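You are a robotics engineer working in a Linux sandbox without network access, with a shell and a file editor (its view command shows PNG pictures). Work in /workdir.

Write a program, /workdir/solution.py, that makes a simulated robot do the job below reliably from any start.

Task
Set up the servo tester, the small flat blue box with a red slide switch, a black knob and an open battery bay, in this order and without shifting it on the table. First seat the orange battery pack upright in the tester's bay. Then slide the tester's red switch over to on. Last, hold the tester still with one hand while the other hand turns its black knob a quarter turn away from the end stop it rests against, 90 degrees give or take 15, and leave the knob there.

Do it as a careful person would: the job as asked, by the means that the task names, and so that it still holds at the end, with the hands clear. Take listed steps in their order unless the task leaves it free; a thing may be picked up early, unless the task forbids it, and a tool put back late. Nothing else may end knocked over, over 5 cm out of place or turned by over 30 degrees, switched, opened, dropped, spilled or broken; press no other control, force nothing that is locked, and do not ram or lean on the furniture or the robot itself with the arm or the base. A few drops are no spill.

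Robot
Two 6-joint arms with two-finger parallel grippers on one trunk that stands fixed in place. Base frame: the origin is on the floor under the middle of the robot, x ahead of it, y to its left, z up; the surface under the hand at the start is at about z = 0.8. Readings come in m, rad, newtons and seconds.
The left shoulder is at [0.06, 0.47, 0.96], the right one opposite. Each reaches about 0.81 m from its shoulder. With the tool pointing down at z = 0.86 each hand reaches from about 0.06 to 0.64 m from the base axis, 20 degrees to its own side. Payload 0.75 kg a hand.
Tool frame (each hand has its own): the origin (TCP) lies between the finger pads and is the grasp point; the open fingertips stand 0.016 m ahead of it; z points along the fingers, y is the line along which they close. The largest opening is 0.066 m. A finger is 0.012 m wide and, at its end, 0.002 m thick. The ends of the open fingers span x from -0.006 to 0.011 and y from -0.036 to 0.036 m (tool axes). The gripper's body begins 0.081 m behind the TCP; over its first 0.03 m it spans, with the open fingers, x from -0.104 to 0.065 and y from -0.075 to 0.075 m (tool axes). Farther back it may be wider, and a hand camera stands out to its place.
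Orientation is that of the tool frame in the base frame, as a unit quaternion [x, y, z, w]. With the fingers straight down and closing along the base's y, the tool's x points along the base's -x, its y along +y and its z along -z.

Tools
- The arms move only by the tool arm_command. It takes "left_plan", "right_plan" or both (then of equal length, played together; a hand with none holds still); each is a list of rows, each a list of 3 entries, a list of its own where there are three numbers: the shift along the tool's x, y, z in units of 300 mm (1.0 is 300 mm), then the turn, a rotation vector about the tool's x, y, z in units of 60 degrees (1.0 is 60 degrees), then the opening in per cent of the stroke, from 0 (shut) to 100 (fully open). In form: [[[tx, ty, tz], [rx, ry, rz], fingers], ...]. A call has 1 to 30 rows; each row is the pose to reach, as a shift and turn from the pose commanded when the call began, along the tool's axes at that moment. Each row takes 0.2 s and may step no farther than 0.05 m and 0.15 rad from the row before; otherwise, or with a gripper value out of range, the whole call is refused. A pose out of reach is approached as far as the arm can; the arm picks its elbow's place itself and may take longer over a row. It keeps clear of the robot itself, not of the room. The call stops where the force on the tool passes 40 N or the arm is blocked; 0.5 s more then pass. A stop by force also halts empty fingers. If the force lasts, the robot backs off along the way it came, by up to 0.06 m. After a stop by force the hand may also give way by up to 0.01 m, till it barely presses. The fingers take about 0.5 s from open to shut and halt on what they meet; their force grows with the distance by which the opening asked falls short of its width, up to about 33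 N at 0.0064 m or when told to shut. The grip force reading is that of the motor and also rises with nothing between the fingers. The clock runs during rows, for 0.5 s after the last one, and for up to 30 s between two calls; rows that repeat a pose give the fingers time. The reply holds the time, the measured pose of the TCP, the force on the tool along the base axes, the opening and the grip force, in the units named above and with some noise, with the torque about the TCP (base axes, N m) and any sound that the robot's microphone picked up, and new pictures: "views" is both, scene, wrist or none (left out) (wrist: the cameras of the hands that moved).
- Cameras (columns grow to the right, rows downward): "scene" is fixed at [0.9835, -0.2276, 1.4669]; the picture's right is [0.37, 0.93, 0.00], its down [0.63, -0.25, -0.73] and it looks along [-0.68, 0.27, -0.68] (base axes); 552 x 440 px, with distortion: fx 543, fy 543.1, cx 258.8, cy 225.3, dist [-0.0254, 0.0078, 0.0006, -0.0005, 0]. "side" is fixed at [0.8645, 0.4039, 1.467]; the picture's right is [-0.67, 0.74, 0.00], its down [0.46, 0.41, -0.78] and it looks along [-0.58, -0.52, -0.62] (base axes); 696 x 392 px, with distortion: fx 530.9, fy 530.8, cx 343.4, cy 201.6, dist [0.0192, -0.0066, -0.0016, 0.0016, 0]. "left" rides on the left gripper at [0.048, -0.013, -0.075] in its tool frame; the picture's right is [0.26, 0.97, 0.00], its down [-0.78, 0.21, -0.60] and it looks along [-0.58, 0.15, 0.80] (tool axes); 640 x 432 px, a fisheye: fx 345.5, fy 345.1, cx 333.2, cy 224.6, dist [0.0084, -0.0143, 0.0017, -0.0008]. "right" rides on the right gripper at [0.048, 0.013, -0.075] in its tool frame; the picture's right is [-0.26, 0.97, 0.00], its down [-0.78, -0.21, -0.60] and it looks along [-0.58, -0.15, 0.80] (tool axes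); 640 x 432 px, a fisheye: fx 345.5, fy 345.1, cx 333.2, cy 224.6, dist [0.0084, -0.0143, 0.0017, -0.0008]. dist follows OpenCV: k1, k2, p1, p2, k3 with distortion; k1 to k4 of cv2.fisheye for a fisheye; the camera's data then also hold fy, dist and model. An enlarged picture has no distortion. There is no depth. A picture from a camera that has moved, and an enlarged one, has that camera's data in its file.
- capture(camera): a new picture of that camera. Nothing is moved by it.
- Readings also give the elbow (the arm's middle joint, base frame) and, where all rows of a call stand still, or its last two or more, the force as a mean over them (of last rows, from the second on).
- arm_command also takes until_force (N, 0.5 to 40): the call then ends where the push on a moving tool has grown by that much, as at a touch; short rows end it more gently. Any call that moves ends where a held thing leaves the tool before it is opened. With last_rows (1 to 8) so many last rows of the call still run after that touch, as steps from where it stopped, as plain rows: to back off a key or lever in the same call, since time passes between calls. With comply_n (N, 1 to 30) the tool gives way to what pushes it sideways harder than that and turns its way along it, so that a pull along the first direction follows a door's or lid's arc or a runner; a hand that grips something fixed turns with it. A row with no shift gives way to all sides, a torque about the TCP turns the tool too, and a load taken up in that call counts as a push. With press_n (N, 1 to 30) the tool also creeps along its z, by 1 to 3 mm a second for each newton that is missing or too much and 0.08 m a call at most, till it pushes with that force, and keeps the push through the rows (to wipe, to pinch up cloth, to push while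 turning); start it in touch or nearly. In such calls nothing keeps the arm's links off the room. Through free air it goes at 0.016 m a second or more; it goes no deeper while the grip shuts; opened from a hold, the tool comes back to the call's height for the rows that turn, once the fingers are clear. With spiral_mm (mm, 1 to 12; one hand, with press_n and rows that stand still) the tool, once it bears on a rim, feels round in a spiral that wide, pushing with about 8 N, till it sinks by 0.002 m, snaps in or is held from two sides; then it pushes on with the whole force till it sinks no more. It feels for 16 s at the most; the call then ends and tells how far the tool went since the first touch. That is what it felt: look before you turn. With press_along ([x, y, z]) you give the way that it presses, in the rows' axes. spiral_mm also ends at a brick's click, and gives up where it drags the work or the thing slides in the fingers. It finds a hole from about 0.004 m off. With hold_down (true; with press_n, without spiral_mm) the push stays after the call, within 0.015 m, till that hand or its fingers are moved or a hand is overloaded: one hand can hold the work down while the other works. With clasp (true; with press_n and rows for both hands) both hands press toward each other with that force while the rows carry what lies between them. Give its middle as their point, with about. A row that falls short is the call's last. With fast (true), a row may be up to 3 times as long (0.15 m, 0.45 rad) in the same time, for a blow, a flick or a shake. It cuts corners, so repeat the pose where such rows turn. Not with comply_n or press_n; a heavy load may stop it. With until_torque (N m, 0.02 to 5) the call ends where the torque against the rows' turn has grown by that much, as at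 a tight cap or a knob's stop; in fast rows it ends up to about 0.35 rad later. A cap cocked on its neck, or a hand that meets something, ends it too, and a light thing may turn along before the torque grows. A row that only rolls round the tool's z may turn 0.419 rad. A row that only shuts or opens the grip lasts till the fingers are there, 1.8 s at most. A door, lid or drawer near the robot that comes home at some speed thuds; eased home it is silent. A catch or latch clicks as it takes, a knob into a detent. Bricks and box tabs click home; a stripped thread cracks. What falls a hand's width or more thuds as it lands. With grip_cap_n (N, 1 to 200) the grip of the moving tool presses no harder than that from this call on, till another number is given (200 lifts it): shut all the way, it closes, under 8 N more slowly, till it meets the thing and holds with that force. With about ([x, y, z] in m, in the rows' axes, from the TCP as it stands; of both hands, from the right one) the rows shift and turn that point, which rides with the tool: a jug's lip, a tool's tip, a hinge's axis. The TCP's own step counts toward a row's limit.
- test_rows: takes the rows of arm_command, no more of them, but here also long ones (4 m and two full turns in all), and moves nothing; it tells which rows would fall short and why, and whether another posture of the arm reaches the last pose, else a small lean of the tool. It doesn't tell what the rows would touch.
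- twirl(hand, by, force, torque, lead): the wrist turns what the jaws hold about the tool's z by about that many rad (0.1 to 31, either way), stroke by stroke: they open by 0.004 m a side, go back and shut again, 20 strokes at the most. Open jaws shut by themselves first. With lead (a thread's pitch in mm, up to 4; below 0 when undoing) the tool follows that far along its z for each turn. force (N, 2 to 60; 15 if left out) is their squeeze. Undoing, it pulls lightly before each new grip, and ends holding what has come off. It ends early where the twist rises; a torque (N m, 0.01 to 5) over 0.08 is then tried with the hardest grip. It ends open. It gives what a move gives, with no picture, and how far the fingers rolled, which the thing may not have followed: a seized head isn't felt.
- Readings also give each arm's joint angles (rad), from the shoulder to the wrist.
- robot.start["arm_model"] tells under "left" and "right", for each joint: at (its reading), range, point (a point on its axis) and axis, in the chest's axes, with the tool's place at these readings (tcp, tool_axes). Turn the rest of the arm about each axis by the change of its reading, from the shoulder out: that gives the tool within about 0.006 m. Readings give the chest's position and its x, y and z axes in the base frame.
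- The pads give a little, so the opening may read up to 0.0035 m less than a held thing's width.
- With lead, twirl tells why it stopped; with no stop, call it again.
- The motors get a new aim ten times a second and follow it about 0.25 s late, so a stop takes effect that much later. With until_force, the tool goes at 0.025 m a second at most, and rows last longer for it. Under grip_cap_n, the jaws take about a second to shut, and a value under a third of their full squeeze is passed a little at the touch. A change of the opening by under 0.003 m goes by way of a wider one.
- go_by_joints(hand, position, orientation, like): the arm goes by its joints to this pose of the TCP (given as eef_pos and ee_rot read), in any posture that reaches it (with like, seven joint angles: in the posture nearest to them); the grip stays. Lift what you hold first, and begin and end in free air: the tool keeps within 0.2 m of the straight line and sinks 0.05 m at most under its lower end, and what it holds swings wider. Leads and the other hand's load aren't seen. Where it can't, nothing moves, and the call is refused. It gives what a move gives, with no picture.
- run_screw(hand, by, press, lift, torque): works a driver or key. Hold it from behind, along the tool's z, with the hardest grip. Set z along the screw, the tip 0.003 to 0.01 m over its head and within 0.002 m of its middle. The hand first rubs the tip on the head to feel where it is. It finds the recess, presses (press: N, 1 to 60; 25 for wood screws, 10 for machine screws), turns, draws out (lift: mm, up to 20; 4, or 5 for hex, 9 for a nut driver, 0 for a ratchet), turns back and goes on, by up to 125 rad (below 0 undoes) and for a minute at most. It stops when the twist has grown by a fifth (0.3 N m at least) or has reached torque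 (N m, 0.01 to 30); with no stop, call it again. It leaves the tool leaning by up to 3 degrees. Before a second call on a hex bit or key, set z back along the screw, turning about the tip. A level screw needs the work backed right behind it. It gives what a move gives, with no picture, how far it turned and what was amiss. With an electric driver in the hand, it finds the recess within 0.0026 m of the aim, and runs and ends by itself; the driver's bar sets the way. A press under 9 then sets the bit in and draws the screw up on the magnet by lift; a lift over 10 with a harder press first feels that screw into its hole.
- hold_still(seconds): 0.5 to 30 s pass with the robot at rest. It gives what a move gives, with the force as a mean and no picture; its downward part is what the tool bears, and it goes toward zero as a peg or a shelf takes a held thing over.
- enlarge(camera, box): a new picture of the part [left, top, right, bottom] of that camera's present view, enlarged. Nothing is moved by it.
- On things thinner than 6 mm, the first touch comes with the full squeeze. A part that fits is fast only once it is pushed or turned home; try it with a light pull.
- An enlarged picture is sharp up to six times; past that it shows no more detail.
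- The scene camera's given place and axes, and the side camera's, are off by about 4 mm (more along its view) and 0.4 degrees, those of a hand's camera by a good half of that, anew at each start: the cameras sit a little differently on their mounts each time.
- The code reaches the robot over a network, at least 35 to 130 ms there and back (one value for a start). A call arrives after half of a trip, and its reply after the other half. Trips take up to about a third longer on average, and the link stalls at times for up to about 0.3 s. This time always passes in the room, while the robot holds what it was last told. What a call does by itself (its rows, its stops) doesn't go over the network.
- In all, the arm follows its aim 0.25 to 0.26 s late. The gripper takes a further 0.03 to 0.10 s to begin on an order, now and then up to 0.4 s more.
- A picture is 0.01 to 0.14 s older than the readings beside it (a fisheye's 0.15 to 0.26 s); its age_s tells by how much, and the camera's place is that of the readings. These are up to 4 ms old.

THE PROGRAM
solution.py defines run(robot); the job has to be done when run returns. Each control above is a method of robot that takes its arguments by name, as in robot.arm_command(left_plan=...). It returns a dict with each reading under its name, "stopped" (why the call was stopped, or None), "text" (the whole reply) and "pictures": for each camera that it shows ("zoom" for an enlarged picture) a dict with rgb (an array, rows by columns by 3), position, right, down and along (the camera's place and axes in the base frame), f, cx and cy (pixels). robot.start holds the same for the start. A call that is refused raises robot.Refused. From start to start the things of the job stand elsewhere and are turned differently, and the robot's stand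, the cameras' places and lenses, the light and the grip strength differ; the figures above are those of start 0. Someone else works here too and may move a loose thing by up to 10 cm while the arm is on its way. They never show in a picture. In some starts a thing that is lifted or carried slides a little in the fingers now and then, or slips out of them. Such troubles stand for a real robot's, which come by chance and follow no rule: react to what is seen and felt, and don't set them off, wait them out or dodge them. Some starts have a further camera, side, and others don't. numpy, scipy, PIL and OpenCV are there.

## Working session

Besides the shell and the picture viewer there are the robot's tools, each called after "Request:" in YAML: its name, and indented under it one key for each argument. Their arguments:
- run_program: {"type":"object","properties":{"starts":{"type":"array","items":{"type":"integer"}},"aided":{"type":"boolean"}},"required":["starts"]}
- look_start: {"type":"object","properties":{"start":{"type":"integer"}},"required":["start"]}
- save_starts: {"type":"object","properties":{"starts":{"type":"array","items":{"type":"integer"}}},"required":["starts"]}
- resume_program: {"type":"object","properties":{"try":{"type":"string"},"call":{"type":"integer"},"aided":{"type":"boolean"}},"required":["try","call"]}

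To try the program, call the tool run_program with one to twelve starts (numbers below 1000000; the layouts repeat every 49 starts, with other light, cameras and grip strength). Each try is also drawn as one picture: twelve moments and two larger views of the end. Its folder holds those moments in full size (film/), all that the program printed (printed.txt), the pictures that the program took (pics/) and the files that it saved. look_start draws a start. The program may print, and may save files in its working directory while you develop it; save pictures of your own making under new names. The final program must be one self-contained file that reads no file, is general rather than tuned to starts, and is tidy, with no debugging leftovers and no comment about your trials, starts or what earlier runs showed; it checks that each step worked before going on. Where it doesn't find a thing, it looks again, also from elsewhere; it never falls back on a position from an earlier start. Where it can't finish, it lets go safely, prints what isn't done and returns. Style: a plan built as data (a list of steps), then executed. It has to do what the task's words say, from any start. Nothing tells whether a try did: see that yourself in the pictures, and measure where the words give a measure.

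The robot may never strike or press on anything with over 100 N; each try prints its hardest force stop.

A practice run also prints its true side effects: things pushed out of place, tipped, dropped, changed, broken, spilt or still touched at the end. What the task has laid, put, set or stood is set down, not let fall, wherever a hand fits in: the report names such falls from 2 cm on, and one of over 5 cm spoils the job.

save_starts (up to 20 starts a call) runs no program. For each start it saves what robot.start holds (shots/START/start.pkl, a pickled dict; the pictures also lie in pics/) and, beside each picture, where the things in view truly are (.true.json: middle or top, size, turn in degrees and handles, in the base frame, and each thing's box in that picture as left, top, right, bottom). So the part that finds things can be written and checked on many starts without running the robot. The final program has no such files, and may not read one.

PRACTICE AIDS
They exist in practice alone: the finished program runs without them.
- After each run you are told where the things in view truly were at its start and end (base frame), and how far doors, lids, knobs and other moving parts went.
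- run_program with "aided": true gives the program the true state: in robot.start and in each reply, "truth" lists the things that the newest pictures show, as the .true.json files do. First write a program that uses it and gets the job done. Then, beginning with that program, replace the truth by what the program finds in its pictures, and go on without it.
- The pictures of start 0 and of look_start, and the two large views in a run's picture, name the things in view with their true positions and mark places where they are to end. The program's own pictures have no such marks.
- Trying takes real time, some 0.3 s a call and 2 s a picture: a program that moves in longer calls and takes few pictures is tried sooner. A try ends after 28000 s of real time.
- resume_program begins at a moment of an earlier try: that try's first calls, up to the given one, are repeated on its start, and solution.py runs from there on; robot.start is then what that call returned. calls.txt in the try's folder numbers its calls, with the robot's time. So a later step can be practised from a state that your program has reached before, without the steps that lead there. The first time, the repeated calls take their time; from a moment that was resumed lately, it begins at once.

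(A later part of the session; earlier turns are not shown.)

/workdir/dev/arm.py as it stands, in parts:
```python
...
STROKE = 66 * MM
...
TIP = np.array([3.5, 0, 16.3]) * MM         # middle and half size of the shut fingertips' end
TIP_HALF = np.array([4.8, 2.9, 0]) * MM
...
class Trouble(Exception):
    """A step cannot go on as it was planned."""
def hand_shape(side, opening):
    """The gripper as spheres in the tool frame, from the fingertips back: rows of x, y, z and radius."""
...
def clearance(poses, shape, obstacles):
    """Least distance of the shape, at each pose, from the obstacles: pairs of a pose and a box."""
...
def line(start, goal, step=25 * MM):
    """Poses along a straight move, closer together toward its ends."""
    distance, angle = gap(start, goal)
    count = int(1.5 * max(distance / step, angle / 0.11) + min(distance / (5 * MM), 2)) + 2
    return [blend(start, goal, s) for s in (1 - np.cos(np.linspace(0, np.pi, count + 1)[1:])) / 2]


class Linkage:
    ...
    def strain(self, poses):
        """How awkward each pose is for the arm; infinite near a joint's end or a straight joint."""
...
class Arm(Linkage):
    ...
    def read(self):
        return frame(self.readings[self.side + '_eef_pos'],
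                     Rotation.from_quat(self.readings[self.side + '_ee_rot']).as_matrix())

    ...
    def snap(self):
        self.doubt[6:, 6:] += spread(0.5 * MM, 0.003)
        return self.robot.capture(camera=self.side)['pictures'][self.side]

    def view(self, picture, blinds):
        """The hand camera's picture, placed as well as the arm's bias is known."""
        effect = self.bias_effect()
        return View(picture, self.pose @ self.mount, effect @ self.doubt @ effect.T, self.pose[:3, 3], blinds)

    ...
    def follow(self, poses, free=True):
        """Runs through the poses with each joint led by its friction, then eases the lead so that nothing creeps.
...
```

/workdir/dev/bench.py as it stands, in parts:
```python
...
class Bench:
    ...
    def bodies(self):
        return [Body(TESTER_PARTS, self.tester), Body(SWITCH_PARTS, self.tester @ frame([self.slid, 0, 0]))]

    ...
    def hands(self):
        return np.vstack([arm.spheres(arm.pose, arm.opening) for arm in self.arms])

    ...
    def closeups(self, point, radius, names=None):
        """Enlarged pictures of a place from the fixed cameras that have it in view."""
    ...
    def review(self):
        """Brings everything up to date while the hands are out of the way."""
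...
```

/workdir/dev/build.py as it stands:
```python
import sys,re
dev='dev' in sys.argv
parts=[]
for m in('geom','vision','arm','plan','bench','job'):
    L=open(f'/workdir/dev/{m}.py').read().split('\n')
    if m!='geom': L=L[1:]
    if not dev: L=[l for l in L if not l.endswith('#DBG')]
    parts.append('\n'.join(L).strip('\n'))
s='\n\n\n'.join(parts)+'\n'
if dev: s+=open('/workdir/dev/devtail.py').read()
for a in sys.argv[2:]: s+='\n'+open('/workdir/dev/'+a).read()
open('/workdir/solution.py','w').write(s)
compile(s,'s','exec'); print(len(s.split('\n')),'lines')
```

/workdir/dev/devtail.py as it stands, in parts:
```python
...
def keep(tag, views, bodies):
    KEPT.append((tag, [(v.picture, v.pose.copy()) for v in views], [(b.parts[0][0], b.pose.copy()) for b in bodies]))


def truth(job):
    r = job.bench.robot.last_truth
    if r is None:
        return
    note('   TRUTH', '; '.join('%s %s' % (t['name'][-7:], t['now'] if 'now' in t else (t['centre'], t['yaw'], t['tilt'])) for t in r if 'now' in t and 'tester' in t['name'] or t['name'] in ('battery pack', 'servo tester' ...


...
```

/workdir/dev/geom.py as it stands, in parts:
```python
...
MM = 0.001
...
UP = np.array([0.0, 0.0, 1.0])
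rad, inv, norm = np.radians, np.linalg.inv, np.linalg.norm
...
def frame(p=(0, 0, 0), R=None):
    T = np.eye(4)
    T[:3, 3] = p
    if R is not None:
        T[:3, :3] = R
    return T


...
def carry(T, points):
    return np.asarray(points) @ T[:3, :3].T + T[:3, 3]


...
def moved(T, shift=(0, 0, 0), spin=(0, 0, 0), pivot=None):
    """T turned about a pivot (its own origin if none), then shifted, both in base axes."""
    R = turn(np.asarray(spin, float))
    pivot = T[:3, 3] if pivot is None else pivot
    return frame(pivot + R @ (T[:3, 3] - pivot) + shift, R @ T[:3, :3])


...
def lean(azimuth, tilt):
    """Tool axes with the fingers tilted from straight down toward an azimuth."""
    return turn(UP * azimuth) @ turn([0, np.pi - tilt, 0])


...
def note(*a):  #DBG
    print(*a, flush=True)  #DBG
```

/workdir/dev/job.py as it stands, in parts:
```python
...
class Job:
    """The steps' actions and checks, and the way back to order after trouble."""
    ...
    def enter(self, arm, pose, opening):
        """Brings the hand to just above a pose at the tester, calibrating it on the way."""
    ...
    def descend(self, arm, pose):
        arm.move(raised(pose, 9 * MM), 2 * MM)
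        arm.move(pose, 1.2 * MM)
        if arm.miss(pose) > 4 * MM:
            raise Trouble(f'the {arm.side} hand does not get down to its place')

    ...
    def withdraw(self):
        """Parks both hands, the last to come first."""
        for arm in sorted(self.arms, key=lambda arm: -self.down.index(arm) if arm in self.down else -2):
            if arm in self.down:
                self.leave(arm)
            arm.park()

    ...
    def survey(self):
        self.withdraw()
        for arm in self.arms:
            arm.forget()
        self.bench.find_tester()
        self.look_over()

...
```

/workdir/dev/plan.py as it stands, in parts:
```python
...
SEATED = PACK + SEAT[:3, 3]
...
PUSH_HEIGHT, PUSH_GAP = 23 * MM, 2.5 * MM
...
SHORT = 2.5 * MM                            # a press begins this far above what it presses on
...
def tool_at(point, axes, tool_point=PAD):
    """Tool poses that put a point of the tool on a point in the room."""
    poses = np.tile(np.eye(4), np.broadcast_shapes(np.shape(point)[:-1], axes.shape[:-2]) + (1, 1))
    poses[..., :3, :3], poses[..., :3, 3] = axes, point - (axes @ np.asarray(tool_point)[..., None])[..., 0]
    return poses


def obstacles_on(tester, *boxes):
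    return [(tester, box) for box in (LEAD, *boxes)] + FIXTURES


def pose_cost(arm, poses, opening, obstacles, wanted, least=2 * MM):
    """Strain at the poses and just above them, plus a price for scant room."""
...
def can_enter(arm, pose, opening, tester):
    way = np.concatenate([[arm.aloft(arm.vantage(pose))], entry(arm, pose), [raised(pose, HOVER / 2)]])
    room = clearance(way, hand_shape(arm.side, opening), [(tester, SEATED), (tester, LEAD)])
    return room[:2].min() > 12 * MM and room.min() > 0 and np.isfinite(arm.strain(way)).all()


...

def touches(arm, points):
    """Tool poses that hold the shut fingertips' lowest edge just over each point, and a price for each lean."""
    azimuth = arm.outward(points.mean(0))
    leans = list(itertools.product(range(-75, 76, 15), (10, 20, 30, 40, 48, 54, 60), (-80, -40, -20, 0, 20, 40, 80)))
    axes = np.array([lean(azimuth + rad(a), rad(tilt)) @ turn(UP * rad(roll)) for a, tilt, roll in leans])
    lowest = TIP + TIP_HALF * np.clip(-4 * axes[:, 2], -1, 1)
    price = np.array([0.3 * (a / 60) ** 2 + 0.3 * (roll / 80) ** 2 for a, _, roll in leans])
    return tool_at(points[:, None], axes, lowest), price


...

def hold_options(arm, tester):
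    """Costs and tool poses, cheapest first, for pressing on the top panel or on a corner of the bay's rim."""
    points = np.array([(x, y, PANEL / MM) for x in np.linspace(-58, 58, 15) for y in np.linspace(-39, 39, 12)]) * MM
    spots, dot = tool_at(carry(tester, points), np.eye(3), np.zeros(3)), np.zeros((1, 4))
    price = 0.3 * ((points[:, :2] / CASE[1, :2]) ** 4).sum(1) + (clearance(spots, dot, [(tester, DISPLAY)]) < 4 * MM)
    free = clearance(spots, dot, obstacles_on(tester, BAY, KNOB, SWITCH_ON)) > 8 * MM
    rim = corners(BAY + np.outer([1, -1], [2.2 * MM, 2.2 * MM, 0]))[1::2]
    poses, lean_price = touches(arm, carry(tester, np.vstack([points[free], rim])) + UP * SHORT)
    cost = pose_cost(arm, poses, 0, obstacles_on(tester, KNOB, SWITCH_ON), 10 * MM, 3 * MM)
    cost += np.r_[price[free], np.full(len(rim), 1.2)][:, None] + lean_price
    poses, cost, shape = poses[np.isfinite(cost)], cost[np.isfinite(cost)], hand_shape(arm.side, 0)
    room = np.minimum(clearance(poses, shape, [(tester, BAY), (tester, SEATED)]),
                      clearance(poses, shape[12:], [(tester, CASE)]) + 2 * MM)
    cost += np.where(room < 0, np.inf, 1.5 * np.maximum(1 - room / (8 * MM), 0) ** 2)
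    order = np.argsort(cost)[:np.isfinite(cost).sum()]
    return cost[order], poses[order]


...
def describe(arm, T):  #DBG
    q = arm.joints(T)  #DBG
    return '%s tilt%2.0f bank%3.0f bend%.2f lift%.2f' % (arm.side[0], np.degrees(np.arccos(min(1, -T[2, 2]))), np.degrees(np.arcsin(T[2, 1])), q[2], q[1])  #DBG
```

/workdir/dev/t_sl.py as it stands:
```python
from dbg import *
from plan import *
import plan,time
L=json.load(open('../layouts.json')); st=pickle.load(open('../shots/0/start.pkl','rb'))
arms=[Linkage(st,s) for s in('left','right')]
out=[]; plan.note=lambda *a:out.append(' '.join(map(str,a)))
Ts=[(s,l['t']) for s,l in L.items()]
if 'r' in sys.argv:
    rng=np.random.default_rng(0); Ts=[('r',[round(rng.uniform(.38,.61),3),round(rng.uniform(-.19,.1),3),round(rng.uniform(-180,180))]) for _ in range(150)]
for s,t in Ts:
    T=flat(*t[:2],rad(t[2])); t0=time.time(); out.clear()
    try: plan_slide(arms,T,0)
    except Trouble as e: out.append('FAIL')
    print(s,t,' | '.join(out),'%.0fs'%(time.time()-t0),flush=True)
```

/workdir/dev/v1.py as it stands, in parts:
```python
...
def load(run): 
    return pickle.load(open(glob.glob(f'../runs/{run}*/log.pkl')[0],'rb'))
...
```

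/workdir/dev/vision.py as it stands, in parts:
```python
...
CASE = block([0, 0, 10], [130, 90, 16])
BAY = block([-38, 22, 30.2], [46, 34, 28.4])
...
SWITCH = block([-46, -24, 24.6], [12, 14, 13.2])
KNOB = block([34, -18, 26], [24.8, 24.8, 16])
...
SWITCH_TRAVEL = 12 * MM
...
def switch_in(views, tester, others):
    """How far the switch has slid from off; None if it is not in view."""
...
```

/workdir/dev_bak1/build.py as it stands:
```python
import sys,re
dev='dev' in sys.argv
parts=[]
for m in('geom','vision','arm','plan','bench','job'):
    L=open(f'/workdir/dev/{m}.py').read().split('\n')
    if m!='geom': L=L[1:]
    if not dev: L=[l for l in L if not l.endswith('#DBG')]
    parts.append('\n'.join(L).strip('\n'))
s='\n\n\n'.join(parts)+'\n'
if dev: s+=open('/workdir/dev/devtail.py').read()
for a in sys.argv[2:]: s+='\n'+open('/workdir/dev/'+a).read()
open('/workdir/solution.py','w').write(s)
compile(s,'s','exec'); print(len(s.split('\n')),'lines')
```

```bash
cd /workdir/dev; python3 - <<'E'
s=open('plan.py').read()
a=s.index('def touches'); b=s.index('def hold_options')
new='''def touches(arm, points, azimuths, tilts, rolls, aside=0.0):
    """Tool poses that put on each point the lowest edge of the shut fingertips, or of the one so far aside.

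    With them comes a price for each lean."""
    outward = arm.outward(points.mean(0))
    azimuth, tilt, roll = rad(np.array(list(itertools.product(azimuths, tilts, rolls)))).T
    axes = Rotation.from_euler('ZYZ', np.c_[outward + azimuth, np.pi - tilt, roll]).as_matrix()
    lowest = TIP + [0, aside, 0] + TIP_HALF * np.clip(-4 * axes[:, 2], -1, 1)
    return tool_at(points[:, None], axes, lowest), 0.27 * azimuth ** 2 + 0.15 * roll ** 2


def plan_slide(arms, tester, at):
    """Hand, opening and pose that put a fingertip just behind the switch's cap, to push it to on.

    Wide open, the fingers can reach past the battery pack on both sides."""
    way, across, cap = tester[:3, 0], tester[:3, 1], SWITCH + [at, 0, 0]
    point = carry(tester, [[cap[0, 0], cap.mean(0)[1], PUSH_HEIGHT]])
    options = []
    for arm, aside in itertools.product(arms, (0, STROKE / 2, -STROKE / 2)):
        (poses,), price = touches(arm, point, range(-72, 73, 8), range(4, 61, 4), range(-90, 91, 15), aside)
        live, opening = np.isfinite(arm.strain(poses)), 2 * abs(aside)
        poses, price, shape = poses[live], price[live], hand_shape(arm.side, opening)
        poses[:, :3, 3] += np.outer(poses[:, :3, 2] @ across, across * 4 * MM)
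        for _ in range(30):
            lack = PUSH_GAP - clearance(poses, shape[:20], [(tester, cap)])
            poses[:, :3, 3] -= np.outer(np.maximum(lack, 0), way)
        ends = np.array([poses, frame(way * (SWITCH_TRAVEL - at + 2 * PUSH_GAP)) @ poses])
        cost = pose_cost(arm, ends, opening, obstacles_on(tester, BAY, SEATED, KNOB), 10 * MM).max(0) + price
        cost += 5 * np.maximum(1 - clearance(ends[1], shape, [(tester, CASE)]) / (3.5 * MM), 0)
        cost += 2.5 * np.minimum(poses[:, :3, 2] @ way, 0) ** 2 + 0.3 * bool(aside)
        options += [(c, arm, opening, pose) for c, pose in zip(cost, poses) if np.isfinite(c)]
    for cost, arm, opening, pose in sorted(options, key=lambda option: option[0]):
        if can_enter(arm, pose, opening, tester):
            note('slide cost %.1f' % cost, describe(arm, pose), opening, 'z', np.round((inv(tester) @ pose)[:3, 2], 2), 'tips', np.round(carry(inv(tester) @ pose, TIP + np.outer([-1, 1], [0, opening / 2, 0])) * 1e3).tolist(), 'room %.0f' % (1e3 * clearance(pose, hand_shape(arm.side, opening), obstacles_on(tester, BAY, SEATED, KNOB))))  #DBG
            return arm, opening, pose
    raise Trouble('no hand can reach the switch')


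'''
s=s[:a]+new+s[b:]
s=s.replace("""    poses, lean_price = touches(arm, carry(tester, np.vstack([points[free], rim])) + UP * SHORT)""","""    poses, lean_price = touches(arm, carry(tester, np.vstack([points[free], rim])) + UP * SHORT,
                                range(-75, 76, 15), (10, 20, 30, 40, 48, 54, 60), (-80, -40, -20, 0, 20, 40, 80))""")
open('plan.py','w').write(s)
E
python3 t_sl.py; python3 t_sl.py r >/tmp/r.txt; sort -k7 -n /tmp/r.txt | tail -15; grep FAIL /tmp/r.txt
```

```text
0 [0.59, -0.045, 14.0] slide cost 0.2 r tilt24 bank  0 bend0.98 lift0.97 0 z [ 0.37  0.17 -0.91] tips [[-60.0, -21.0, 25.0], [-60.0, -21.0, 25.0]] room 16 0s
1 [0.49, 0.0, 119.0] slide cost 1.5 r tilt32 bank 22 bend0.73 lift1.10 0.066 z [ 0.38 -0.37 -0.85] tips [[-55.0, -30.0, 26.0], [6.0, -24.0, 51.0]] room 6 0s
2 [0.506, -0.139, 95.0] slide cost 0.2 r tilt 4 bank  3 bend0.92 lift0.97 0 z [ 0.05 -0.05 -1.  ] tips [[-61.0, -25.0, 23.0], [-61.0, -25.0, 23.0]] room 10 0s
3 [0.459, -0.079, -127.0] slide cost 0.3 l tilt28 bank -0 bend0.86 lift1.04 0 z [ 0.11  0.46 -0.88] tips [[-60.0, -18.0, 25.0], [-60.0, -18.0, 25.0]] room 18 1s
4 [0.452, -0.005, 99.0] slide cost 0.6 r tilt20 bank 20 bend0.96 lift0.97 0 z [ 0.32 -0.13 -0.94] tips [[-60.0, -26.0, 24.0], [-60.0, -26.0, 24.0]] room 13 1s
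5 [0.467, 0.013, 8.0] slide cost 0.1 r tilt16 bank -4 bend1.06 lift0.91 0 z [ 0.17  0.22 -0.96] tips [[-61.0, -19.0, 24.0], [-61.0, -19.0, 24.0]] room 15 1s
6 [0.407, 0.027, -87.0] slide cost 0.1 l tilt16 bank -0 bend1.45 lift0.69 0 z [ 0.17  0.22 -0.96] tips [[-62.0, -19.0, 24.0], [-62.0, -19.0, 24.0]] room 14 1s
7 [0.472, -0.099, -102.0] slide cost 0.2 r tilt16 bank -8 bend0.88 lift1.00 0 z [-0.19  0.2  -0.96] tips [[-64.0, -20.0, 24.0], [-64.0, -20.0, 24.0]] room 11 1s
8 [0.377, -0.053, -68.0] slide cost 0.1 r tilt 8 bank  2 bend1.07 lift0.89 0 z [-0.05  0.13 -0.99] tips [[-63.0, -21.0, 23.0], [-63.0, -21.0, 23.0]] room 10 1s
9 [0.483, -0.095, -75.0] slide cost 0.1 r tilt12 bank  0 bend0.90 lift0.99 0 z [-0.06  0.2  -0.98] tips [[-63.0, -19.0, 24.0], [-63.0, -19.0, 24.0]] room 10 1s
10 [0.554, -0.102, 7.0] slide cost 0.1 r tilt12 bank  6 bend1.11 lift0.88 0 z [ 0.18  0.1  -0.98] tips [[-61.0, -22.0, 24.0], [-61.0, -22.0, 24.0]] room 10 1s
11 [0.566, -0.141, 160.0] slide cost 1.8 r tilt28 bank  7 bend0.77 lift1.09 0.066 z [-0.35 -0.32 -0.88] tips [[-99.0, 29.0, 17.0], [-67.0, -28.0, 25.0]] room 6 0s
12 [0.404, 0.093, -167.0] slide cost 0.1 l tilt 8 bank  2 bend1.16 lift0.84 0 z [-0.05  0.13 -0.99] tips [[-63.0, -21.0, 23.0], [-63.0, -21.0, 23.0]] room 10 1s
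13 [0.563, -0.159, 148.0] slide cost 1.6 r tilt24 bank -0 bend0.77 lift1.08 0.066 z [-0.36 -0.19 -0.91] tips [[-99.0, 31.0, 25.0], [-67.0, -27.0, 25.0]] room 6 0s
14 [0.549, 0.033, -65.0] slide cost 0.1 l tilt20 bank  5 bend1.04 lift0.93 0 z [ 0.29  0.18 -0.94] tips [[-61.0, -21.0, 25.0], [-61.0, -21.0, 25.0]] room 14 1s
15 [0.526, -0.077, 138.0] slide cost 1.9 r tilt28 bank  0 bend0.76 lift1.09 0.066 z [-0.41 -0.23 -0.88] tips [[-101.0, 30.0, 25.0], [-68.0, -27.0, 25.0]] room 8 0s
16 [0.435, -0.093, -77.0] slide cost 0.1 r tilt 8 bank  2 bend1.00 lift0.93 0 z [-0.05  0.13 -0.99] tips [[-63.0, -21.0, 23.0], [-63.0, -21.0, 23.0]] room 9 1s
17 [0.535, -0.175, 0.0] slide cost 0.1 r tilt12 bank  6 bend1.42 lift0.70 0 z [ 0.18  0.11 -0.98] tips [[-61.0, -22.0, 24.0], [-61.0, -22.0, 24.0]] room 10 1s
18 [0.535, 0.017, -22.0] slide cost 0.3 r tilt28 bank -0 bend0.89 lift1.03 0 z [ 0.15  0.44 -0.88] tips [[-60.0, -18.0, 25.0], [-60.0, -18.0, 25.0]] room 18 1s
19 [0.477, 0.02, 121.0] slide cost 1.6 r tilt56 bank 53 bend0.81 lift1.19 0 z [ 0.73 -0.39 -0.56] tips [[-58.0, -29.0, 26.0], [-58.0, -29.0, 26.0]] room 14 0s
20 [0.545, -0.154, -96.0] slide cost 0.2 r tilt20 bank -0 bend0.90 lift1.00 0 z [-0.16  0.3  -0.94] tips [[-65.0, -19.0, 25.0], [-65.0, -19.0, 25.0]] room 15 1s
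21 [0.545, 0.004, -63.0] slide cost 0.2 l tilt24 bank  0 bend1.02 lift0.95 0 z [ 0.36  0.18 -0.91] tips [[-60.0, -21.0, 25.0], [-60.0, -21.0, 25.0]] room 16 1s
22 [0.485, 0.078, -34.0] slide cost 0.2 l tilt16 bank  8 bend1.30 lift0.78 0 z [ 0.26  0.09 -0.96] tips [[-61.0, -23.0, 24.0], [-61.0, -23.0, 24.0]] room 13 1s
23 [0.606, 0.059, -121.0] slide cost 0.4 l tilt32 bank  0 bend0.84 lift1.06 0 z [ 0.02  0.53 -0.85] tips [[-62.0, -18.0, 26.0], [-62.0, -18.0, 26.0]] room 19 0s
24 [0.543, -0.053, -133.0] slide cost 0.6 l tilt40 bank  0 bend0.81 lift1.11 0 z [ 0.    0.64 -0.77] tips [[-63.0, -18.0, 26.0], [-63.0, -18.0, 26.0]] room 19 0s
25 [0.409, -0.117, -72.0] slide cost 0.1 r tilt 8 bank  2 bend1.25 lift0.79 0 z [-0.04  0.13 -0.99] tips [[-63.0, -21.0, 23.0], [-63.0, -21.0, 23.0]] room 10 1s
26 [0.497, 0.047, 1.0] slide cost 0.2 r tilt24 bank  0 bend0.92 lift1.00 0 z [ 0.26  0.32 -0.91] tips [[-61.0, -19.0, 25.0], [-61.0, -19.0, 25.0]] room 17 1s
27 [0.456, -0.127, -139.0] slide cost 0.4 r tilt16 bank -8 bend0.91 lift0.98 0 z [-0.26  0.1  -0.96] tips [[-65.0, -23.0, 24.0], [-65.0, -23.0, 24.0]] room 9 1s
28 [0.563, -0.138, 65.0] slide cost 0.4 r tilt12 bank 12 bend1.00 lift0.93 0 z [ 0.19 -0.07 -0.98] tips [[-60.0, -26.0, 24.0], [-60.0, -26.0, 24.0]] room 10 1s
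29 [0.519, -0.163, 178.0] slide cost 1.2 r tilt28 bank-24 bend0.82 lift1.06 0 z [-0.47  0.04 -0.88] tips [[-70.0, -26.0, 25.0], [-70.0, -26.0, 25.0]] room 9 0s
30 [0.418, -0.082, -86.0] slide cost 0.1 r tilt 8 bank  4 bend0.95 lift0.95 0 z [-0.08  0.12 -0.99] tips [[-63.0, -21.0, 23.0], [-63.0, -21.0, 23.0]] room 10 1s
31 [0.527, 0.089, -29.0] slide cost 0.2 l tilt16 bank  8 bend1.16 lift0.85 0 z [ 0.26  0.09 -0.96] tips [[-61.0, -23.0, 24.0], [-61.0, -23.0, 24.0]] room 13 1s
32 [0.559, -0.01, 98.0] slide cost 1.3 r tilt52 bank 43 bend0.80 lift1.17 0 z [ 0.74 -0.27 -0.62] tips [[-57.0, -29.0, 27.0], [-57.0, -29.0, 27.0]] room 15 0s
33 [0.407, -0.025, -77.0] slide cost 0.1 l tilt12 bank  6 bend1.18 lift0.84 0 z [ 0.18  0.1  -0.98] tips [[-61.0, -22.0, 24.0], [-61.0, -22.0, 24.0]] room 10 1s
34 [0.439, 0.005, -3.0] slide cost 0.1 r tilt12 bank -3 bend1.07 lift0.89 0 z [ 0.11  0.17 -0.98] tips [[-61.0, -20.0, 24.0], [-61.0, -20.0, 24.0]] room 15 1s
35 [0.465, -0.132, 82.0] slide cost 0.1 r tilt 4 bank  3 bend1.22 lift0.81 0 z [ 0.05 -0.05 -1.  ] tips [[-61.0, -25.0, 23.0], [-61.0, -25.0, 23.0]] room 10 0s
36 [0.503, -0.09, -11.0] slide cost 0.1 r tilt 8 bank -2 bend1.14 lift0.85 0 z [ 0.05  0.13 -0.99] tips [[-61.0, -21.0, 23.0], [-61.0, -21.0, 23.0]] room 12 1s
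37 [0.569, -0.028, -9.0] slide cost 0.2 r tilt24 bank  0 bend0.94 lift0.99 0 z [ 0.25  0.32 -0.91] tips [[-61.0, -19.0, 25.0], [-61.0, -19.0, 25.0]] room 17 1s
38 [0.406, -0.145, -143.0] slide cost 0.3 r tilt 4 bank -3 bend0.99 lift0.93 0 z [-0.06 -0.03 -1.  ] tips [[-63.0, -25.0, 23.0], [-63.0, -25.0, 23.0]] room 10 1s
39 [0.445, -0.195, -174.0] slide cost 0.2 r tilt 4 bank -3 bend0.99 lift0.93 0 z [-0.05 -0.05 -1.  ] tips [[-63.0, -25.0, 23.0], [-63.0, -25.0, 23.0]] room 9 1s
r [0.584, -0.124, -135] slide cost 1.6 r tilt40 bank -0 bend0.77 lift1.13 0 z [-0.62  0.18 -0.77] tips [[-72.0, -22.0, 26.0], [-72.0, -22.0, 26.0]] room 12 0s
r [0.513, -0.015, 166] slide cost 1.7 l tilt48 bank-22 bend0.75 lift1.18 0 z [-0.53  0.53 -0.67] tips [[-70.0, -19.0, 27.0], [-70.0, -19.0, 27.0]] room 22 0s
r [0.504, -0.062, 155] slide cost 1.8 r tilt28 bank -0 bend0.80 lift1.07 0.066 z [-0.4  -0.25 -0.88] tips [[-103.0, 29.0, 25.0], [-68.0, -27.0, 25.0]] room 5 0s
r [0.609, -0.098, -114] slide cost 1.8 r tilt48 bank-22 bend0.74 lift1.18 0 z [-0.54  0.52 -0.67] tips [[-70.0, -19.0, 27.0], [-70.0, -19.0, 27.0]] room 22 0s
r [0.595, 0.047, -179] slide cost 1.9 l tilt56 bank-36 bend0.70 lift1.24 0 z [-0.42  0.71 -0.56] tips [[-68.0, -19.0, 28.0], [-68.0, -19.0, 28.0]] room 22 0s
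r [0.597, -0.153, 131] slide cost 1.9 r tilt28 bank  7 bend0.77 lift1.10 0.066 z [-0.34 -0.32 -0.88] tips [[-100.0, 28.0, 17.0], [-67.0, -28.0, 25.0]] room 5 0s
r [0.522, -0.079, 179] slide cost 2.0 r tilt32 bank -8 bend0.70 lift1.13 0.066 z [-0.48 -0.21 -0.85] tips [[-109.0, 26.0, 35.0], [-70.0, -26.0, 26.0]] room 7 0s
r [0.563, -0.123, -161] slide cost 2.1 r tilt40 bank-38 bend0.76 lift1.14 0 z [-0.64 -0.   -0.77] tips [[-78.0, -26.0, 25.0], [-78.0, -26.0, 25.0]] room 9 0s
r [0.586, -0.021, -166] slide cost 2.1 l tilt56 bank-36 bend0.62 lift1.28 0 z [-0.3   0.77 -0.56] tips [[-67.0, -19.0, 28.0], [-67.0, -19.0, 28.0]] room 22 0s
r [0.544, -0.025, 117] slide cost 2.4 r tilt56 bank 53 bend0.65 lift1.27 0 z [ 0.71 -0.43 -0.56] tips [[-58.0, -30.0, 26.0], [-58.0, -30.0, 26.0]] room 14 0s
r [0.569, -0.07, 119] slide cost 2.4 r tilt36 bank 17 bend0.73 lift1.11 0.066 z [ 0.35 -0.47 -0.81] tips [[-54.0, -29.0, 26.0], [8.0, -17.0, 46.0]] room 4 0s
r [0.543, 0.039, 108] slide cost 2.6 r tilt60 bank 57 bend0.80 lift1.22 0 z [ 0.72 -0.49 -0.5 ] tips [[-58.0, -30.0, 26.0], [-58.0, -30.0, 26.0]] room 10 0s
r [0.608, -0.113, 119] slide cost 3.9 r tilt28 bank  7 bend0.56 lift1.20 0.066 z [-0.3  -0.36 -0.88] tips [[-106.0, 24.0, 17.0], [-67.0, -29.0, 25.0]] room 2 0s
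r [0.6, 0.078, 89] slide cost 4.0 r tilt60 bank 57 bend0.63 lift1.30 0 z [ 0.74 -0.45 -0.5 ] tips [[-58.0, -30.0, 26.0], [-58.0, -30.0, 26.0]] room 10 0s
r [0.566, -0.048, 176] slide cost 4.9 l tilt56 bank-12 bend0.48 lift1.36 0.066 z [-0.77  0.31 -0.56] tips [[-79.0, -21.0, 27.0], [-93.0, -83.0, 13.0]] room 9 0s
r [0.554, -0.041, 154] FAIL 0s
r [0.581, -0.053, 149] FAIL 0s
r [0.574, -0.067, 173] FAIL 0s
r [0.59, -0.052, 131] FAIL 0s
r [0.595, 0.008, 117] FAIL 0s
r [0.606, 0.053, 100] FAIL 0s
```

```bash
cd /workdir/dev; cat > e4.py <<'E'

def plain_run(robot):
    job = Job(robot); job.survey(); bench = job.bench
    arm, opening, pose = plan_slide(job.arms, bench.tester, bench.slid)
    job.enter(arm, pose, opening); job.descend(arm, pose)
    way = bench.tester[:3, 0]
    def shot():
        v = bench.closeups(carry(bench.tester, SWITCH.mean(0) + [0.004, 0, 0.005]), 0.04)[:1] + [arm.view(arm.snap(), bench.hands())]
        keep('shot', v, bench.bodies()); truth(job)
        note('tip', np.round((arm.pose - pose)[:3, 3] @ bench.tester[:3, :3] * 1e3, 1), [switch_in([w], bench.tester, bench.bodies()[:1]) for w in v])
    shot()
    for ahead in (3, 5, 7, 9, 11, 13, 15, 17, 19, 21):
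        goal = moved(pose, way * ahead * MM)
        arm.follow(line(arm.pose, goal), free=False); shot()
    job.withdraw(); bench.review(); truth(job)
E
python3 build.py dev e4.py
```

```text
1609 lines
```

Request:
run_program:
  starts: [1,15,8]
  aided: true

```text
start 1: the program ran to its end; ended at 64 s after 69 calls; force stops 0; side effects: none; picture: runs/012_start1/film.png
truly, at the start (base frame, m): battery pack middle [0.42, 0.229, 0.836], turned 168.0 degrees; servo tester bay top [0.489, -0.044, 0.822], turned 119.0 degrees; servo tester switch middle [0.533, -0.029, 0.825], slid to 0.0 (shut 0.0, open 0.012); servo tester middle [0.49, 0.0, 0.822], turned 119.0 degrees; servo tester knob middle [0.489, 0.038, 0.826], turned to -70.0 degrees (shut -70.0, open 70.0); extension lead plug middle [0.474, -0.009, 0.825], turned 119.0 degrees
truly, at the end (base frame, m): battery pack middle [0.42, 0.229, 0.836], turned 168.0 degrees; servo tester bay top [0.491, -0.04, 0.822], turned 122.0 degrees; servo tester switch middle [0.528, -0.012, 0.825], slid to 0.012 (shut 0.0, open 0.012); servo tester middle [0.49, 0.004, 0.822], turned 122.0 degrees; servo tester knob middle [0.487, 0.042, 0.826], turned to -70.0 degrees (shut -70.0, open 70.0); extension lead plug middle [0.475, -0.006, 0.825], turned 122.0 degrees
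truly, parts that move: servo tester switch slides from 0 (shut) to 12 (open) mm: 0 at the start, 0 to 12 on the way, 12 at the end; servo tester knob turns from -70 (shut) to 70 (open) degrees: -70 at the start, -70 to -70 on the way, -70 at the end; servo tester bay contact slides from 0 (shut) to 2 (open) mm: -0 at the start, -0 to -0 on the way, -0 at the end; throttle knob turns from -60 (shut) to 60 (open) degrees: -60 at the start, -60 to -60 on the way, -60 at the end; thrust stand arming switch slides from 0 (shut) to 12 (open) mm: 0 at the start, 0 to 0 on the way, 0 at the end
 [0.4 0.5 3.7] terms [[0, 2], [26, 19], [4, 8], [-4, 3], [6, 2], [1, 4]]
   TRUTH ry pack ([0.42, 0.229, 0.836], 168.0, 0);  switch 0.0092;  tester ([0.49, 0.0, 0.822], 119.0, 0); er knob -70.0; contact -0.0
tip [11.2 -0.5  3.7] [None, np.float64(0.009132300880173472)]
    43.6 r n 4 way ++--0+ miss [-1 -1 -3 -3 -2  5] mm [ 1.5 -0.1  1.7] terms [[0, 2], [26, 19], [4, 8], [-4, 3], [6, 2], [1, 4]]
   TRUTH ry pack ([0.42, 0.229, 0.836], 168.0, 0);  switch 0.0098;  tester ([0.49, 0.0, 0.822], 119.0, 0); er knob -70.0; contact -0.0
tip [12.1 -1.3  1.7] [None, np.float64(0.009676699063743216)]
   TEXT ['heard: click']
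    45.7 r n 3 way ++-0+0 miss [-2  1 -6  2  3  2] mm [1.2 0.1 1.9] terms [[0, 2], [26, 19], [4, 8], [-4, 3], [6, 2], [1, 4]]
   TRUTH ry pack ([0.42, 0.229, 0.836], 168.0, 0);  switch 0.012;  tester ([0.49, 0.0, 0.822], 119.0, 0); er knob -70.0; contact -0.0
tip [14.5 -1.1  1.9] [None, np.float64(0.011860807188601857)]
    47.9 r n 3 way +++--+ miss [ -4   0 -13  -3  10   7] mm [ 2.8 -0.9  4.3] terms [[0, 2], [26, 19], [4, 8], [-4, 3], [6, 2], [1, 4]]
   TRUTH ry pack ([0.42, 0.229, 0.836], 168.0, 0);  switch 0.012;  tester ([0.49, 0.001, 0.822], 119.0, 0); er knob -70.0; contact -0.0
tip [14.9 -2.   4.3] [None, np.float64(0.011876568101483881)]
    50.2 r n 4 way ++++-- miss [ -6   0 -13   1  11  -1] mm [ 3.1 -1.5  3.8] terms [[0, 2], [26, 19], [4, 8], [-4, 3], [6, 2], [1, 4]]
   TRUTH ry pack ([0.42, 0.229, 0.836], 168.0, 0);  switch 0.012;  tester ([0.49, 0.002, 0.822], 120.0, 0); er knob -70.0; contact -0.0
tip [16.2 -1.9  3.8] [None, np.float64(0.011926574977356025)]
    52.9 r n 5 way +++--+ miss [-5 -1 -8 -1  3  1] mm [ 3.3 -1.2  3.7] terms [[0, 2], [26, 19], [4, 8], [-4, 3], [6, 2], [1, 4]]
   TRUTH ry pack ([0.42, 0.229, 0.836], 168.0, 0);  switch 0.012;  tester ([0.49, 0.003, 0.822], 122.0, 0); er knob -70.0; contact -0.0
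tip [18.3 -2.3  3.7] [None, np.float64(0.012)]
    58.4 r n16 way --+++- miss [-1 -8 12  8 -7 -7] mm [-1.2 -0.3  1.6] terms [[0, 2], [23, 19], [12, 7], [2, 3], [0, 2], [-5, 4]]
    63.6 r n18 way --+-++ miss [  2   3 -10   0   2   6] mm [1.8 1.2 2.3] terms [[0, 2], [24, 19], [5, 8], [2, 3], [2, 2], [0, 3]]
inspect [[286, 366], [319, 349]] [3.5 -1.7 0.0 | 0.0 -0.0 2.8]
seated? [[0, 48], [0, 48]] [-0.0 0.0 -0.0 | -0.0 -0.0 0.0]
controls 11.8 [159.2 161. ]
   TRUTH ry pack ([0.42, 0.229, 0.836], 168.0, 0);  switch 0.012;  tester ([0.49, 0.004, 0.822], 122.0, 0); er knob -70.0; contact -0.0
calls 69 pictures 45 clock 63.6

start 15: the program ran to its end; ended at 64 s after 67 calls; force stops 0; side effects: none; picture: runs/012_start15/film.png
truly, at the start (base frame, m): battery pack middle [0.339, 0.264, 0.836], turned -92.0 degrees; servo tester bay top [0.54, -0.119, 0.822], turned 138.0 degrees; servo tester switch middle [0.576, -0.09, 0.825], slid to 0.0 (shut 0.0, open 0.012); servo tester middle [0.526, -0.077, 0.822], turned 138.0 degrees; servo tester knob middle [0.513, -0.041, 0.826], turned to -70.0 degrees (shut -70.0, open 70.0); servo extension lead middle [0.677, -0.024, 0.814]
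truly, at the end (base frame, m): battery pack middle [0.339, 0.264, 0.836], turned -92.0 degrees; servo tester bay top [0.539, -0.119, 0.822], turned 138.0 degrees; servo tester switch middle [0.567, -0.082, 0.825], slid to 0.012 (shut 0.0, open 0.012); servo tester middle [0.526, -0.077, 0.822], turned 138.0 degrees; servo tester knob middle [0.513, -0.041, 0.826], turned to -70.0 degrees (shut -70.0, open 70.0); servo tester bay contact middle [0.539, -0.119, 0.821], slid to -0.0 (shut 0.0, open 0.002); extension lead plug middle [0.514, -0.09, 0.825], turned 138.0 degrees; hex driver middle [0.654, -0.58, 0.804], turned 164.0 degrees
truly, parts that move: servo tester switch slides from 0 (shut) to 12 (open) mm: 0 at the start, 0 to 12 on the way, 12 at the end; servo tester knob turns from -70 (shut) to 70 (open) degrees: -70 at the start, -70 to -70 on the way, -70 at the end; servo tester bay contact slides from 0 (shut) to 2 (open) mm: -0 at the start, -0 to -0 on the way, -0 at the end; throttle knob turns from -60 (shut) to 60 (open) degrees: -60 at the start, -60 to -60 on the way, -60 at the end; second folding propeller half turns from 0 (shut) to 85 (open) degrees: -0 at the start, -0 to -0 on the way, -0 at the end; port aileron turns from -18 (shut) to 18 (open) degrees: 0 at the start, 0 to 0 on the way, 0 at the end
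70.0; contact -0.0
tip [8.9 0.4 2.5] [np.float64(0.0012641928403584468), np.float64(0.0020047059685087687)]
    42.5 r n 4 way +0+0-0 miss [-4 -3  0 -2 -1  6] mm [ 2.1 -2.   2.4] terms [[1, 2], [26, 21], [7, 7], [3, 2], [1, 3], [-1, 3]]
   TRUTH ry pack ([0.339, 0.264, 0.836], -92.0, 0);  switch 0.003;  tester ([0.526, -0.077, 0.822], 138.0, 0); er knob -70.0; contact -0.0
tip [10.1  0.1  2.4] [np.float64(0.0024348614416034864), np.float64(0.0031835051879520737)]
    45.2 r n 4 way +++++- miss [-3 -1 -6  1  4 -2] mm [ 1.5 -0.9  2.3] terms [[1, 2], [26, 21], [7, 7], [3, 2], [1, 3], [-1, 3]]
   TRUTH ry pack ([0.339, 0.264, 0.836], -92.0, 0);  switch 0.007;  tester ([0.526, -0.077, 0.822], 138.0, 0); er knob -70.0; contact -0.0
tip [13.3 -0.4  2.3] [np.float64(0.006538030137988149), np.float64(0.007171481407258706)]
    47.9 r n 4 way +0+--+ miss [-4 -1 -8  0  5 -1] mm [ 2.3 -1.4  2.8] terms [[1, 2], [26, 21], [7, 7], [3, 2], [1, 3], [-1, 3]]
   TRUTH ry pack ([0.339, 0.264, 0.836], -92.0, 0);  switch 0.0072;  tester ([0.526, -0.077, 0.822], 138.0, 0); er knob -70.0; contact -0.0
tip [14.4 -0.5  2.8] [np.float64(0.006691479307673609), np.float64(0.007303505754039541)]
    50.7 r n 4 way +0+--+ miss [-2 -1 -6 -4  1  2] mm [ 2.3 -0.8  2.7] terms [[1, 2], [26, 21], [7, 7], [3, 2], [1, 3], [-1, 3]]
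   TRUTH ry pack ([0.339, 0.264, 0.836], -92.0, 0);  switch 0.0101;  tester ([0.526, -0.077, 0.822], 138.0, 0); er knob -70.0; contact -0.0
tip [16.8 -1.   2.7] [np.float64(0.009580312202425723), np.float64(0.010203988219423477)]
   TEXT ['heard: click']
    53.4 r n 4 way +0++0+ miss [-4 -3  0 -1 -3  5] mm [ 2.1 -1.4  1.9] terms [[1, 2], [26, 21], [7, 7], [3, 2], [1, 3], [-1, 3]]
   TRUTH ry pack ([0.339, 0.264, 0.836], -92.0, 0);  switch 0.012;  tester ([0.526, -0.077, 0.822], 138.0, 0); er knob -70.0; contact -0.0
tip [18.5 -0.3  1.9] [np.float64(0.011579967632598054), np.float64(0.0119844899135505)]
    59.3 r n16 way +-+-++ miss [-1 -4 -2  1  2  2] mm [ 0.2 -0.1  2.8] terms [[0, 2], [24, 19], [6, 7], [4, 2], [2, 3], [1, 3]]
    64.1 r n18 way --+++- miss [-1 -6  3 -5 -1  1] mm [-0.2 -1.6  0.8] terms [[0, 2], [22, 19], [8, 7], [0, 2], [1, 3], [1, 3]]
inspect [[272, 348], [262, 366]] [0.1 0.0 -0.0 | -0.0 0.0 0.0]
seated? [[0, 48], [0, 48]] [-0.0 0.0 0.0 | 0.0 0.0 -0.0]
controls 11.8 [160.2 160.1]
   TRUTH ry pack ([0.339, 0.264, 0.836], -92.0, 0);  switch 0.012;  tester ([0.526, -0.077, 0.822], 138.0, 0); er knob -70.0; contact -0.0
calls 67 pictures 45 clock 64.1

start 8: the program ran to its end; ended at 64 s after 68 calls; force stops 0; side effects: none; picture: runs/012_start8/film.png
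truly, at the start (base frame, m): battery pack middle [0.507, 0.166, 0.836], turned 151.0 degrees; servo tester bay top [0.383, -0.01, 0.822], turned -68.0 degrees; servo tester switch middle [0.337, -0.02, 0.825], slid to 0.0 (shut 0.0, open 0.012); servo tester middle [0.377, -0.053, 0.822], turned -68.0 degrees; servo tester knob middle [0.373, -0.091, 0.826], turned to -70.0 degrees (shut -70.0, open 70.0); extension lead plug middle [0.394, -0.046, 0.825], turned -68.0 degrees; servo extension lead middle [0.639, -0.034, 0.806]
truly, at the end (base frame, m): battery pack middle [0.507, 0.166, 0.836], turned 151.0 degrees; servo tester bay top [0.382, -0.011, 0.822], turned -67.0 degrees; servo tester switch middle [0.342, -0.033, 0.825], slid to 0.012 (shut 0.0, open 0.012); servo tester middle [0.377, -0.055, 0.822], turned -67.0 degrees; servo tester knob middle [0.374, -0.093, 0.826], turned to -70.0 degrees (shut -70.0, open 70.0); extension lead plug middle [0.394, -0.047, 0.825], turned -67.0 degrees; servo tester bay contact middle [0.382, -0.011, 0.821], slid to -0.0 (shut 0.0, open 0.002)
truly, parts that move: servo tester switch slides from 0 (shut) to 12 (open) mm: 0 at the start, 0 to 12 on the way, 12 at the end; servo tester knob turns from -70 (shut) to 70 (open) degrees: -70 at the start, -70 to -70 on the way, -70 at the end; servo tester bay contact slides from 0 (shut) to 2 (open) mm: -0 at the start, -0 to -0 on the way, -0 at the end
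[28, 21], [3, 5], [1, 2], [3, 3], [-1, 2]]
   TRUTH ry pack ([0.507, 0.166, 0.836], 151.0, 0);  switch 0.0047;  tester ([0.377, -0.053, 0.822], -68.0, 0); er knob -70.0; contact -0.0
tip [11.  -0.7  1. ] [None, np.float64(0.0046706772964506815)]
    41.9 r n 3 way -0+0-- miss [-1 -1  2  2 -1 -2] mm [ 0.2 -0.4 -0. ] terms [[0, 2], [28, 21], [3, 5], [1, 2], [3, 3], [-1, 2]]
   TRUTH ry pack ([0.507, 0.166, 0.836], 151.0, 0);  switch 0.0078;  tester ([0.377, -0.053, 0.822], -68.0, 0); er knob -70.0; contact -0.0
tip [13.4  0.  -0. ] [None, np.float64(0.007607886752233645)]
    44.4 r n 3 way --+--- miss [ 1  2 -3 -1 -1  1] mm [-0.   1.  -0.2] terms [[0, 2], [28, 21], [3, 5], [1, 2], [3, 3], [-1, 2]]
   TRUTH ry pack ([0.507, 0.166, 0.836], 151.0, 0);  switch 0.0085;  tester ([0.377, -0.053, 0.822], -68.0, 0); er knob -70.0; contact -0.0
tip [14.1  0.4 -0.2] [None, np.float64(0.00846306288016152)]
   TEXT ['heard: click']
    47.0 r n 3 way --++-- miss [ 0  0  5  3 -9 -2] mm [-0.2  0.2 -1.4] terms [[0, 2], [28, 21], [3, 5], [1, 2], [3, 3], [-1, 2]]
   TRUTH ry pack ([0.507, 0.166, 0.836], 151.0, 0);  switch 0.0118;  tester ([0.377, -0.053, 0.822], -68.0, 0); er knob -70.0; contact -0.0
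tip [16.7 -0.1 -1.4] [None, np.float64(0.011861134715450222)]
    49.7 r n 3 way --+-+- miss [ 2  2  1  2 -4 -1] mm [-1.1  1.  -1.1] terms [[0, 2], [28, 21], [3, 5], [1, 2], [3, 3], [-1, 2]]
   TRUTH ry pack ([0.507, 0.166, 0.836], 151.0, 0);  switch 0.012;  tester ([0.377, -0.053, 0.822], -67.0, 0); er knob -70.0; contact -0.0
tip [17.7 -0.6 -1.1] [None, np.float64(0.011807134222436594)]
    52.2 r n 3 way --+-+- miss [ 3  2 -1  3 -1 -5] mm [-1.5  1.4 -0.7] terms [[0, 2], [28, 21], [3, 5], [1, 2], [3, 3], [-1, 2]]
   TRUTH ry pack ([0.507, 0.166, 0.836], 151.0, 0);  switch 0.012;  tester ([0.377, -0.054, 0.822], -67.0, 0); er knob -70.0; contact -0.0
tip [19.1 -0.8 -0.7] [None, np.float64(0.011947563195542993)]
    58.2 r n16 way +--0++ miss [ 0  1  2 -2 -2  2] mm [ 0.4 -0.4 -0.9] terms [[0, 2], [28, 21], [4, 5], [1, 2], [1, 3], [0, 2]]
    63.5 r n19 way --++-- miss [ 7 -2  2 -3 -5  7] mm [-0.2  1.7  0.3] terms [[2, 3], [27, 20], [5, 5], [-1, 2], [-3, 3], [6, 3]]
inspect [[315, 366], [288, 358]] [1.5 -0.2 -0.0 | -0.0 0.0 0.9]
seated? [[0, 48], [0, 48]] [0.0 0.0 0.0 | -0.0 -0.0 -0.0]
controls 12.0 [160. 160.]
   TRUTH ry pack ([0.507, 0.166, 0.836], 151.0, 0);  switch 0.012;  tester ([0.377, -0.055, 0.822], -67.0, 0); er knob -70.0; contact -0.0
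calls 68 pictures 47 clock 63.5
```

```bash
cd /workdir; for r in 1 15 8; do echo "# $r"; grep -E "^tip|switch 0|click|slide cost" runs/012_start$r/printed.txt | sed -e 's/.*switch/switch/; s/np.float64//g; s/er knob.*//' | cut -c1-150 | paste - - ; done; python3 -c "
import pickle
D=pickle.load(open('runs/012_start8/log.pkl','rb'))
for n,k,r in D['log']:
    if 'click' in r['text']: print(r.keys(), r.get('heard'))
"
```

```text
# 1
slide cost 1.6 r tilt32 bank 22 bend0.72 lift1.10 0.066 z [ 0.38 -0.37 -0.85] tips [[-55.0, -30.0, 26.0], [6.0, -24.0, 51.0]] room 6	switch 0.0;  tester ([0.49, 0.0, 0.822], 119.0, 0); 
tip [ 0.2 -0.2 -0.1] [None, (0.0)]	switch 0.0;  tester ([0.49, 0.0, 0.822], 119.0, 0); 
tip [ 1.7 -1.1  0.7] [None, (0.0)]	switch 0.0005;  tester ([0.49, 0.0, 0.822], 119.0, 0); 
tip [ 2.6 -0.2 -0.6] [None, (0.00034840369728880716)]	switch 0.0021;  tester ([0.49, 0.0, 0.822], 119.0, 0); 
tip [4.5 0.3 0.5] [None, (0.0019095816985436054)]	switch 0.0048;  tester ([0.49, 0.0, 0.822], 119.0, 0); 
tip [ 7.4 -0.   0.7] [None, (0.004753303535747738)]	switch 0.0092;  tester ([0.49, 0.0, 0.822], 119.0, 0); 
tip [11.2 -0.5  3.7] [None, (0.009132300880173472)]	switch 0.0098;  tester ([0.49, 0.0, 0.822], 119.0, 0); 
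tip [12.1 -1.3  1.7] [None, (0.009676699063743216)]	   TEXT ['heard: click']
switch 0.012;  tester ([0.49, 0.0, 0.822], 119.0, 0); 	tip [14.5 -1.1  1.9] [None, (0.011860807188601857)]
switch 0.012;  tester ([0.49, 0.001, 0.822], 119.0, 0); 	tip [14.9 -2.   4.3] [None, (0.011876568101483881)]
switch 0.012;  tester ([0.49, 0.002, 0.822], 120.0, 0); 	tip [16.2 -1.9  3.8] [None, (0.011926574977356025)]
switch 0.012;  tester ([0.49, 0.003, 0.822], 122.0, 0); 	tip [18.3 -2.3  3.7] [None, (0.012)]
switch 0.012;  tester ([0.49, 0.004, 0.822], 122.0, 0); 	
# 15
slide cost 1.9 r tilt28 bank -0 bend0.78 lift1.08 0.066 z [-0.41 -0.23 -0.88] tips [[-101.0, 30.0, 25.0], [-68.0, -27.0, 25.0]] room 8	switch 0.0;  tester ([0.526, -0.077, 0.822], 138.0, 0); 
tip [ 0.3 -0.  -1.7] [(0.0), (0.00015049874788680695)]	switch 0.0;  tester ([0.526, -0.077, 0.822], 138.0, 0); 
tip [2.5 0.  2.3] [(0.00020671644192826744), (0.0002912557330616017)]	switch 0.0001;  tester ([0.526, -0.077, 0.822], 138.0, 0); 
tip [ 5.1 -0.4  0.9] [(0.0), (0.0004747752175595643)]	switch 0.0001;  tester ([0.526, -0.077, 0.822], 138.0, 0); 
tip [ 6.1 -1.   1.3] [(0.0), (0.0004687237288501511)]	switch 0.0004;  tester ([0.526, -0.077, 0.822], 138.0, 0); 
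tip [7.7 0.1 3. ] [(0.0), (0.0007240255004291596)]	switch 0.0017;  tester ([0.526, -0.077, 0.822], 138.0, 0); 
tip [8.9 0.4 2.5] [(0.0012641928403584468), (0.0020047059685087687)]	switch 0.003;  tester ([0.526, -0.077, 0.822], 138.0, 0); 
tip [10.1  0.1  2.4] [(0.0024348614416034864), (0.0031835051879520737)]	switch 0.007;  tester ([0.526, -0.077, 0.822], 138.0, 0); 
tip [13.3 -0.4  2.3] [(0.006538030137988149), (0.007171481407258706)]	switch 0.0072;  tester ([0.526, -0.077, 0.822], 138.0, 0); 
tip [14.4 -0.5  2.8] [(0.006691479307673609), (0.007303505754039541)]	switch 0.0101;  tester ([0.526, -0.077, 0.822], 138.0, 0); 
tip [16.8 -1.   2.7] [(0.009580312202425723), (0.010203988219423477)]	   TEXT ['heard: click']
switch 0.012;  tester ([0.526, -0.077, 0.822], 138.0, 0); 	tip [18.5 -0.3  1.9] [(0.011579967632598054), (0.0119844899135505)]
switch 0.012;  tester ([0.526, -0.077, 0.822], 138.0, 0); 	
# 8
slide cost 0.1 r tilt 8 bank  2 bend1.08 lift0.89 0 z [-0.05  0.13 -0.99] tips [[-63.0, -21.0, 23.0], [-63.0, -21.0, 23.0]] room 10	switch 0.0;  tester ([0.377, -0.053, 0.822], -68.0, 0); 
tip [0.5 0.4 0.7] [None, (0.0)]	switch 0.0;  tester ([0.377, -0.053, 0.822], -68.0, 0); 
tip [ 2.9 -0.7 -0.8] [None, (8.790587284535079e-06)]	switch 0.0;  tester ([0.377, -0.053, 0.822], -68.0, 0); 
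tip [ 5.5 -0.8  0.3] [None, (9.550250050477382e-06)]	switch 0.002;  tester ([0.377, -0.053, 0.822], -68.0, 0); 
tip [ 6.9 -1.2 -1.3] [None, (0.001896537490868988)]	switch 0.0027;  tester ([0.377, -0.053, 0.822], -68.0, 0); 
tip [ 8.4  0.2 -0. ] [None, (0.0025857155341589555)]	switch 0.0047;  tester ([0.377, -0.053, 0.822], -68.0, 0); 
tip [11.  -0.7  1. ] [None, (0.0046706772964506815)]	switch 0.0078;  tester ([0.377, -0.053, 0.822], -68.0, 0); 
tip [13.4  0.  -0. ] [None, (0.007607886752233645)]	switch 0.0085;  tester ([0.377, -0.053, 0.822], -68.0, 0); 
tip [14.1  0.4 -0.2] [None, (0.00846306288016152)]	   TEXT ['heard: click']
switch 0.0118;  tester ([0.377, -0.053, 0.822], -68.0, 0); 	tip [16.7 -0.1 -1.4] [None, (0.011861134715450222)]
switch 0.012;  tester ([0.377, -0.053, 0.822], -67.0, 0); 	tip [17.7 -0.6 -1.1] [None, (0.011807134222436594)]
switch 0.012;  tester ([0.377, -0.054, 0.822], -67.0, 0); 	tip [19.1 -0.8 -0.7] [None, (0.011947563195542993)]
switch 0.012;  tester ([0.377, -0.055, 0.822], -67.0, 0); 	
dict_keys(['stopped', 'text', 'clock', 'left_eef_pos', 'left_ee_rot', 'left_ft_force', 'left_moment', 'left_opening', 'left_grasp_force', 'left_joint angles', 'left_elbow', 'right_eef_pos', 'right_ee_rot', 'right_ft_force', 'right_moment', 'right_opening', 'right_grasp_force', 'right_joint angles', 'right_elbow', "right joints allow a turn about the tool's z of", 'chest position', 'chest axes', 'heard', 'truth', 'pictures']) click
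```

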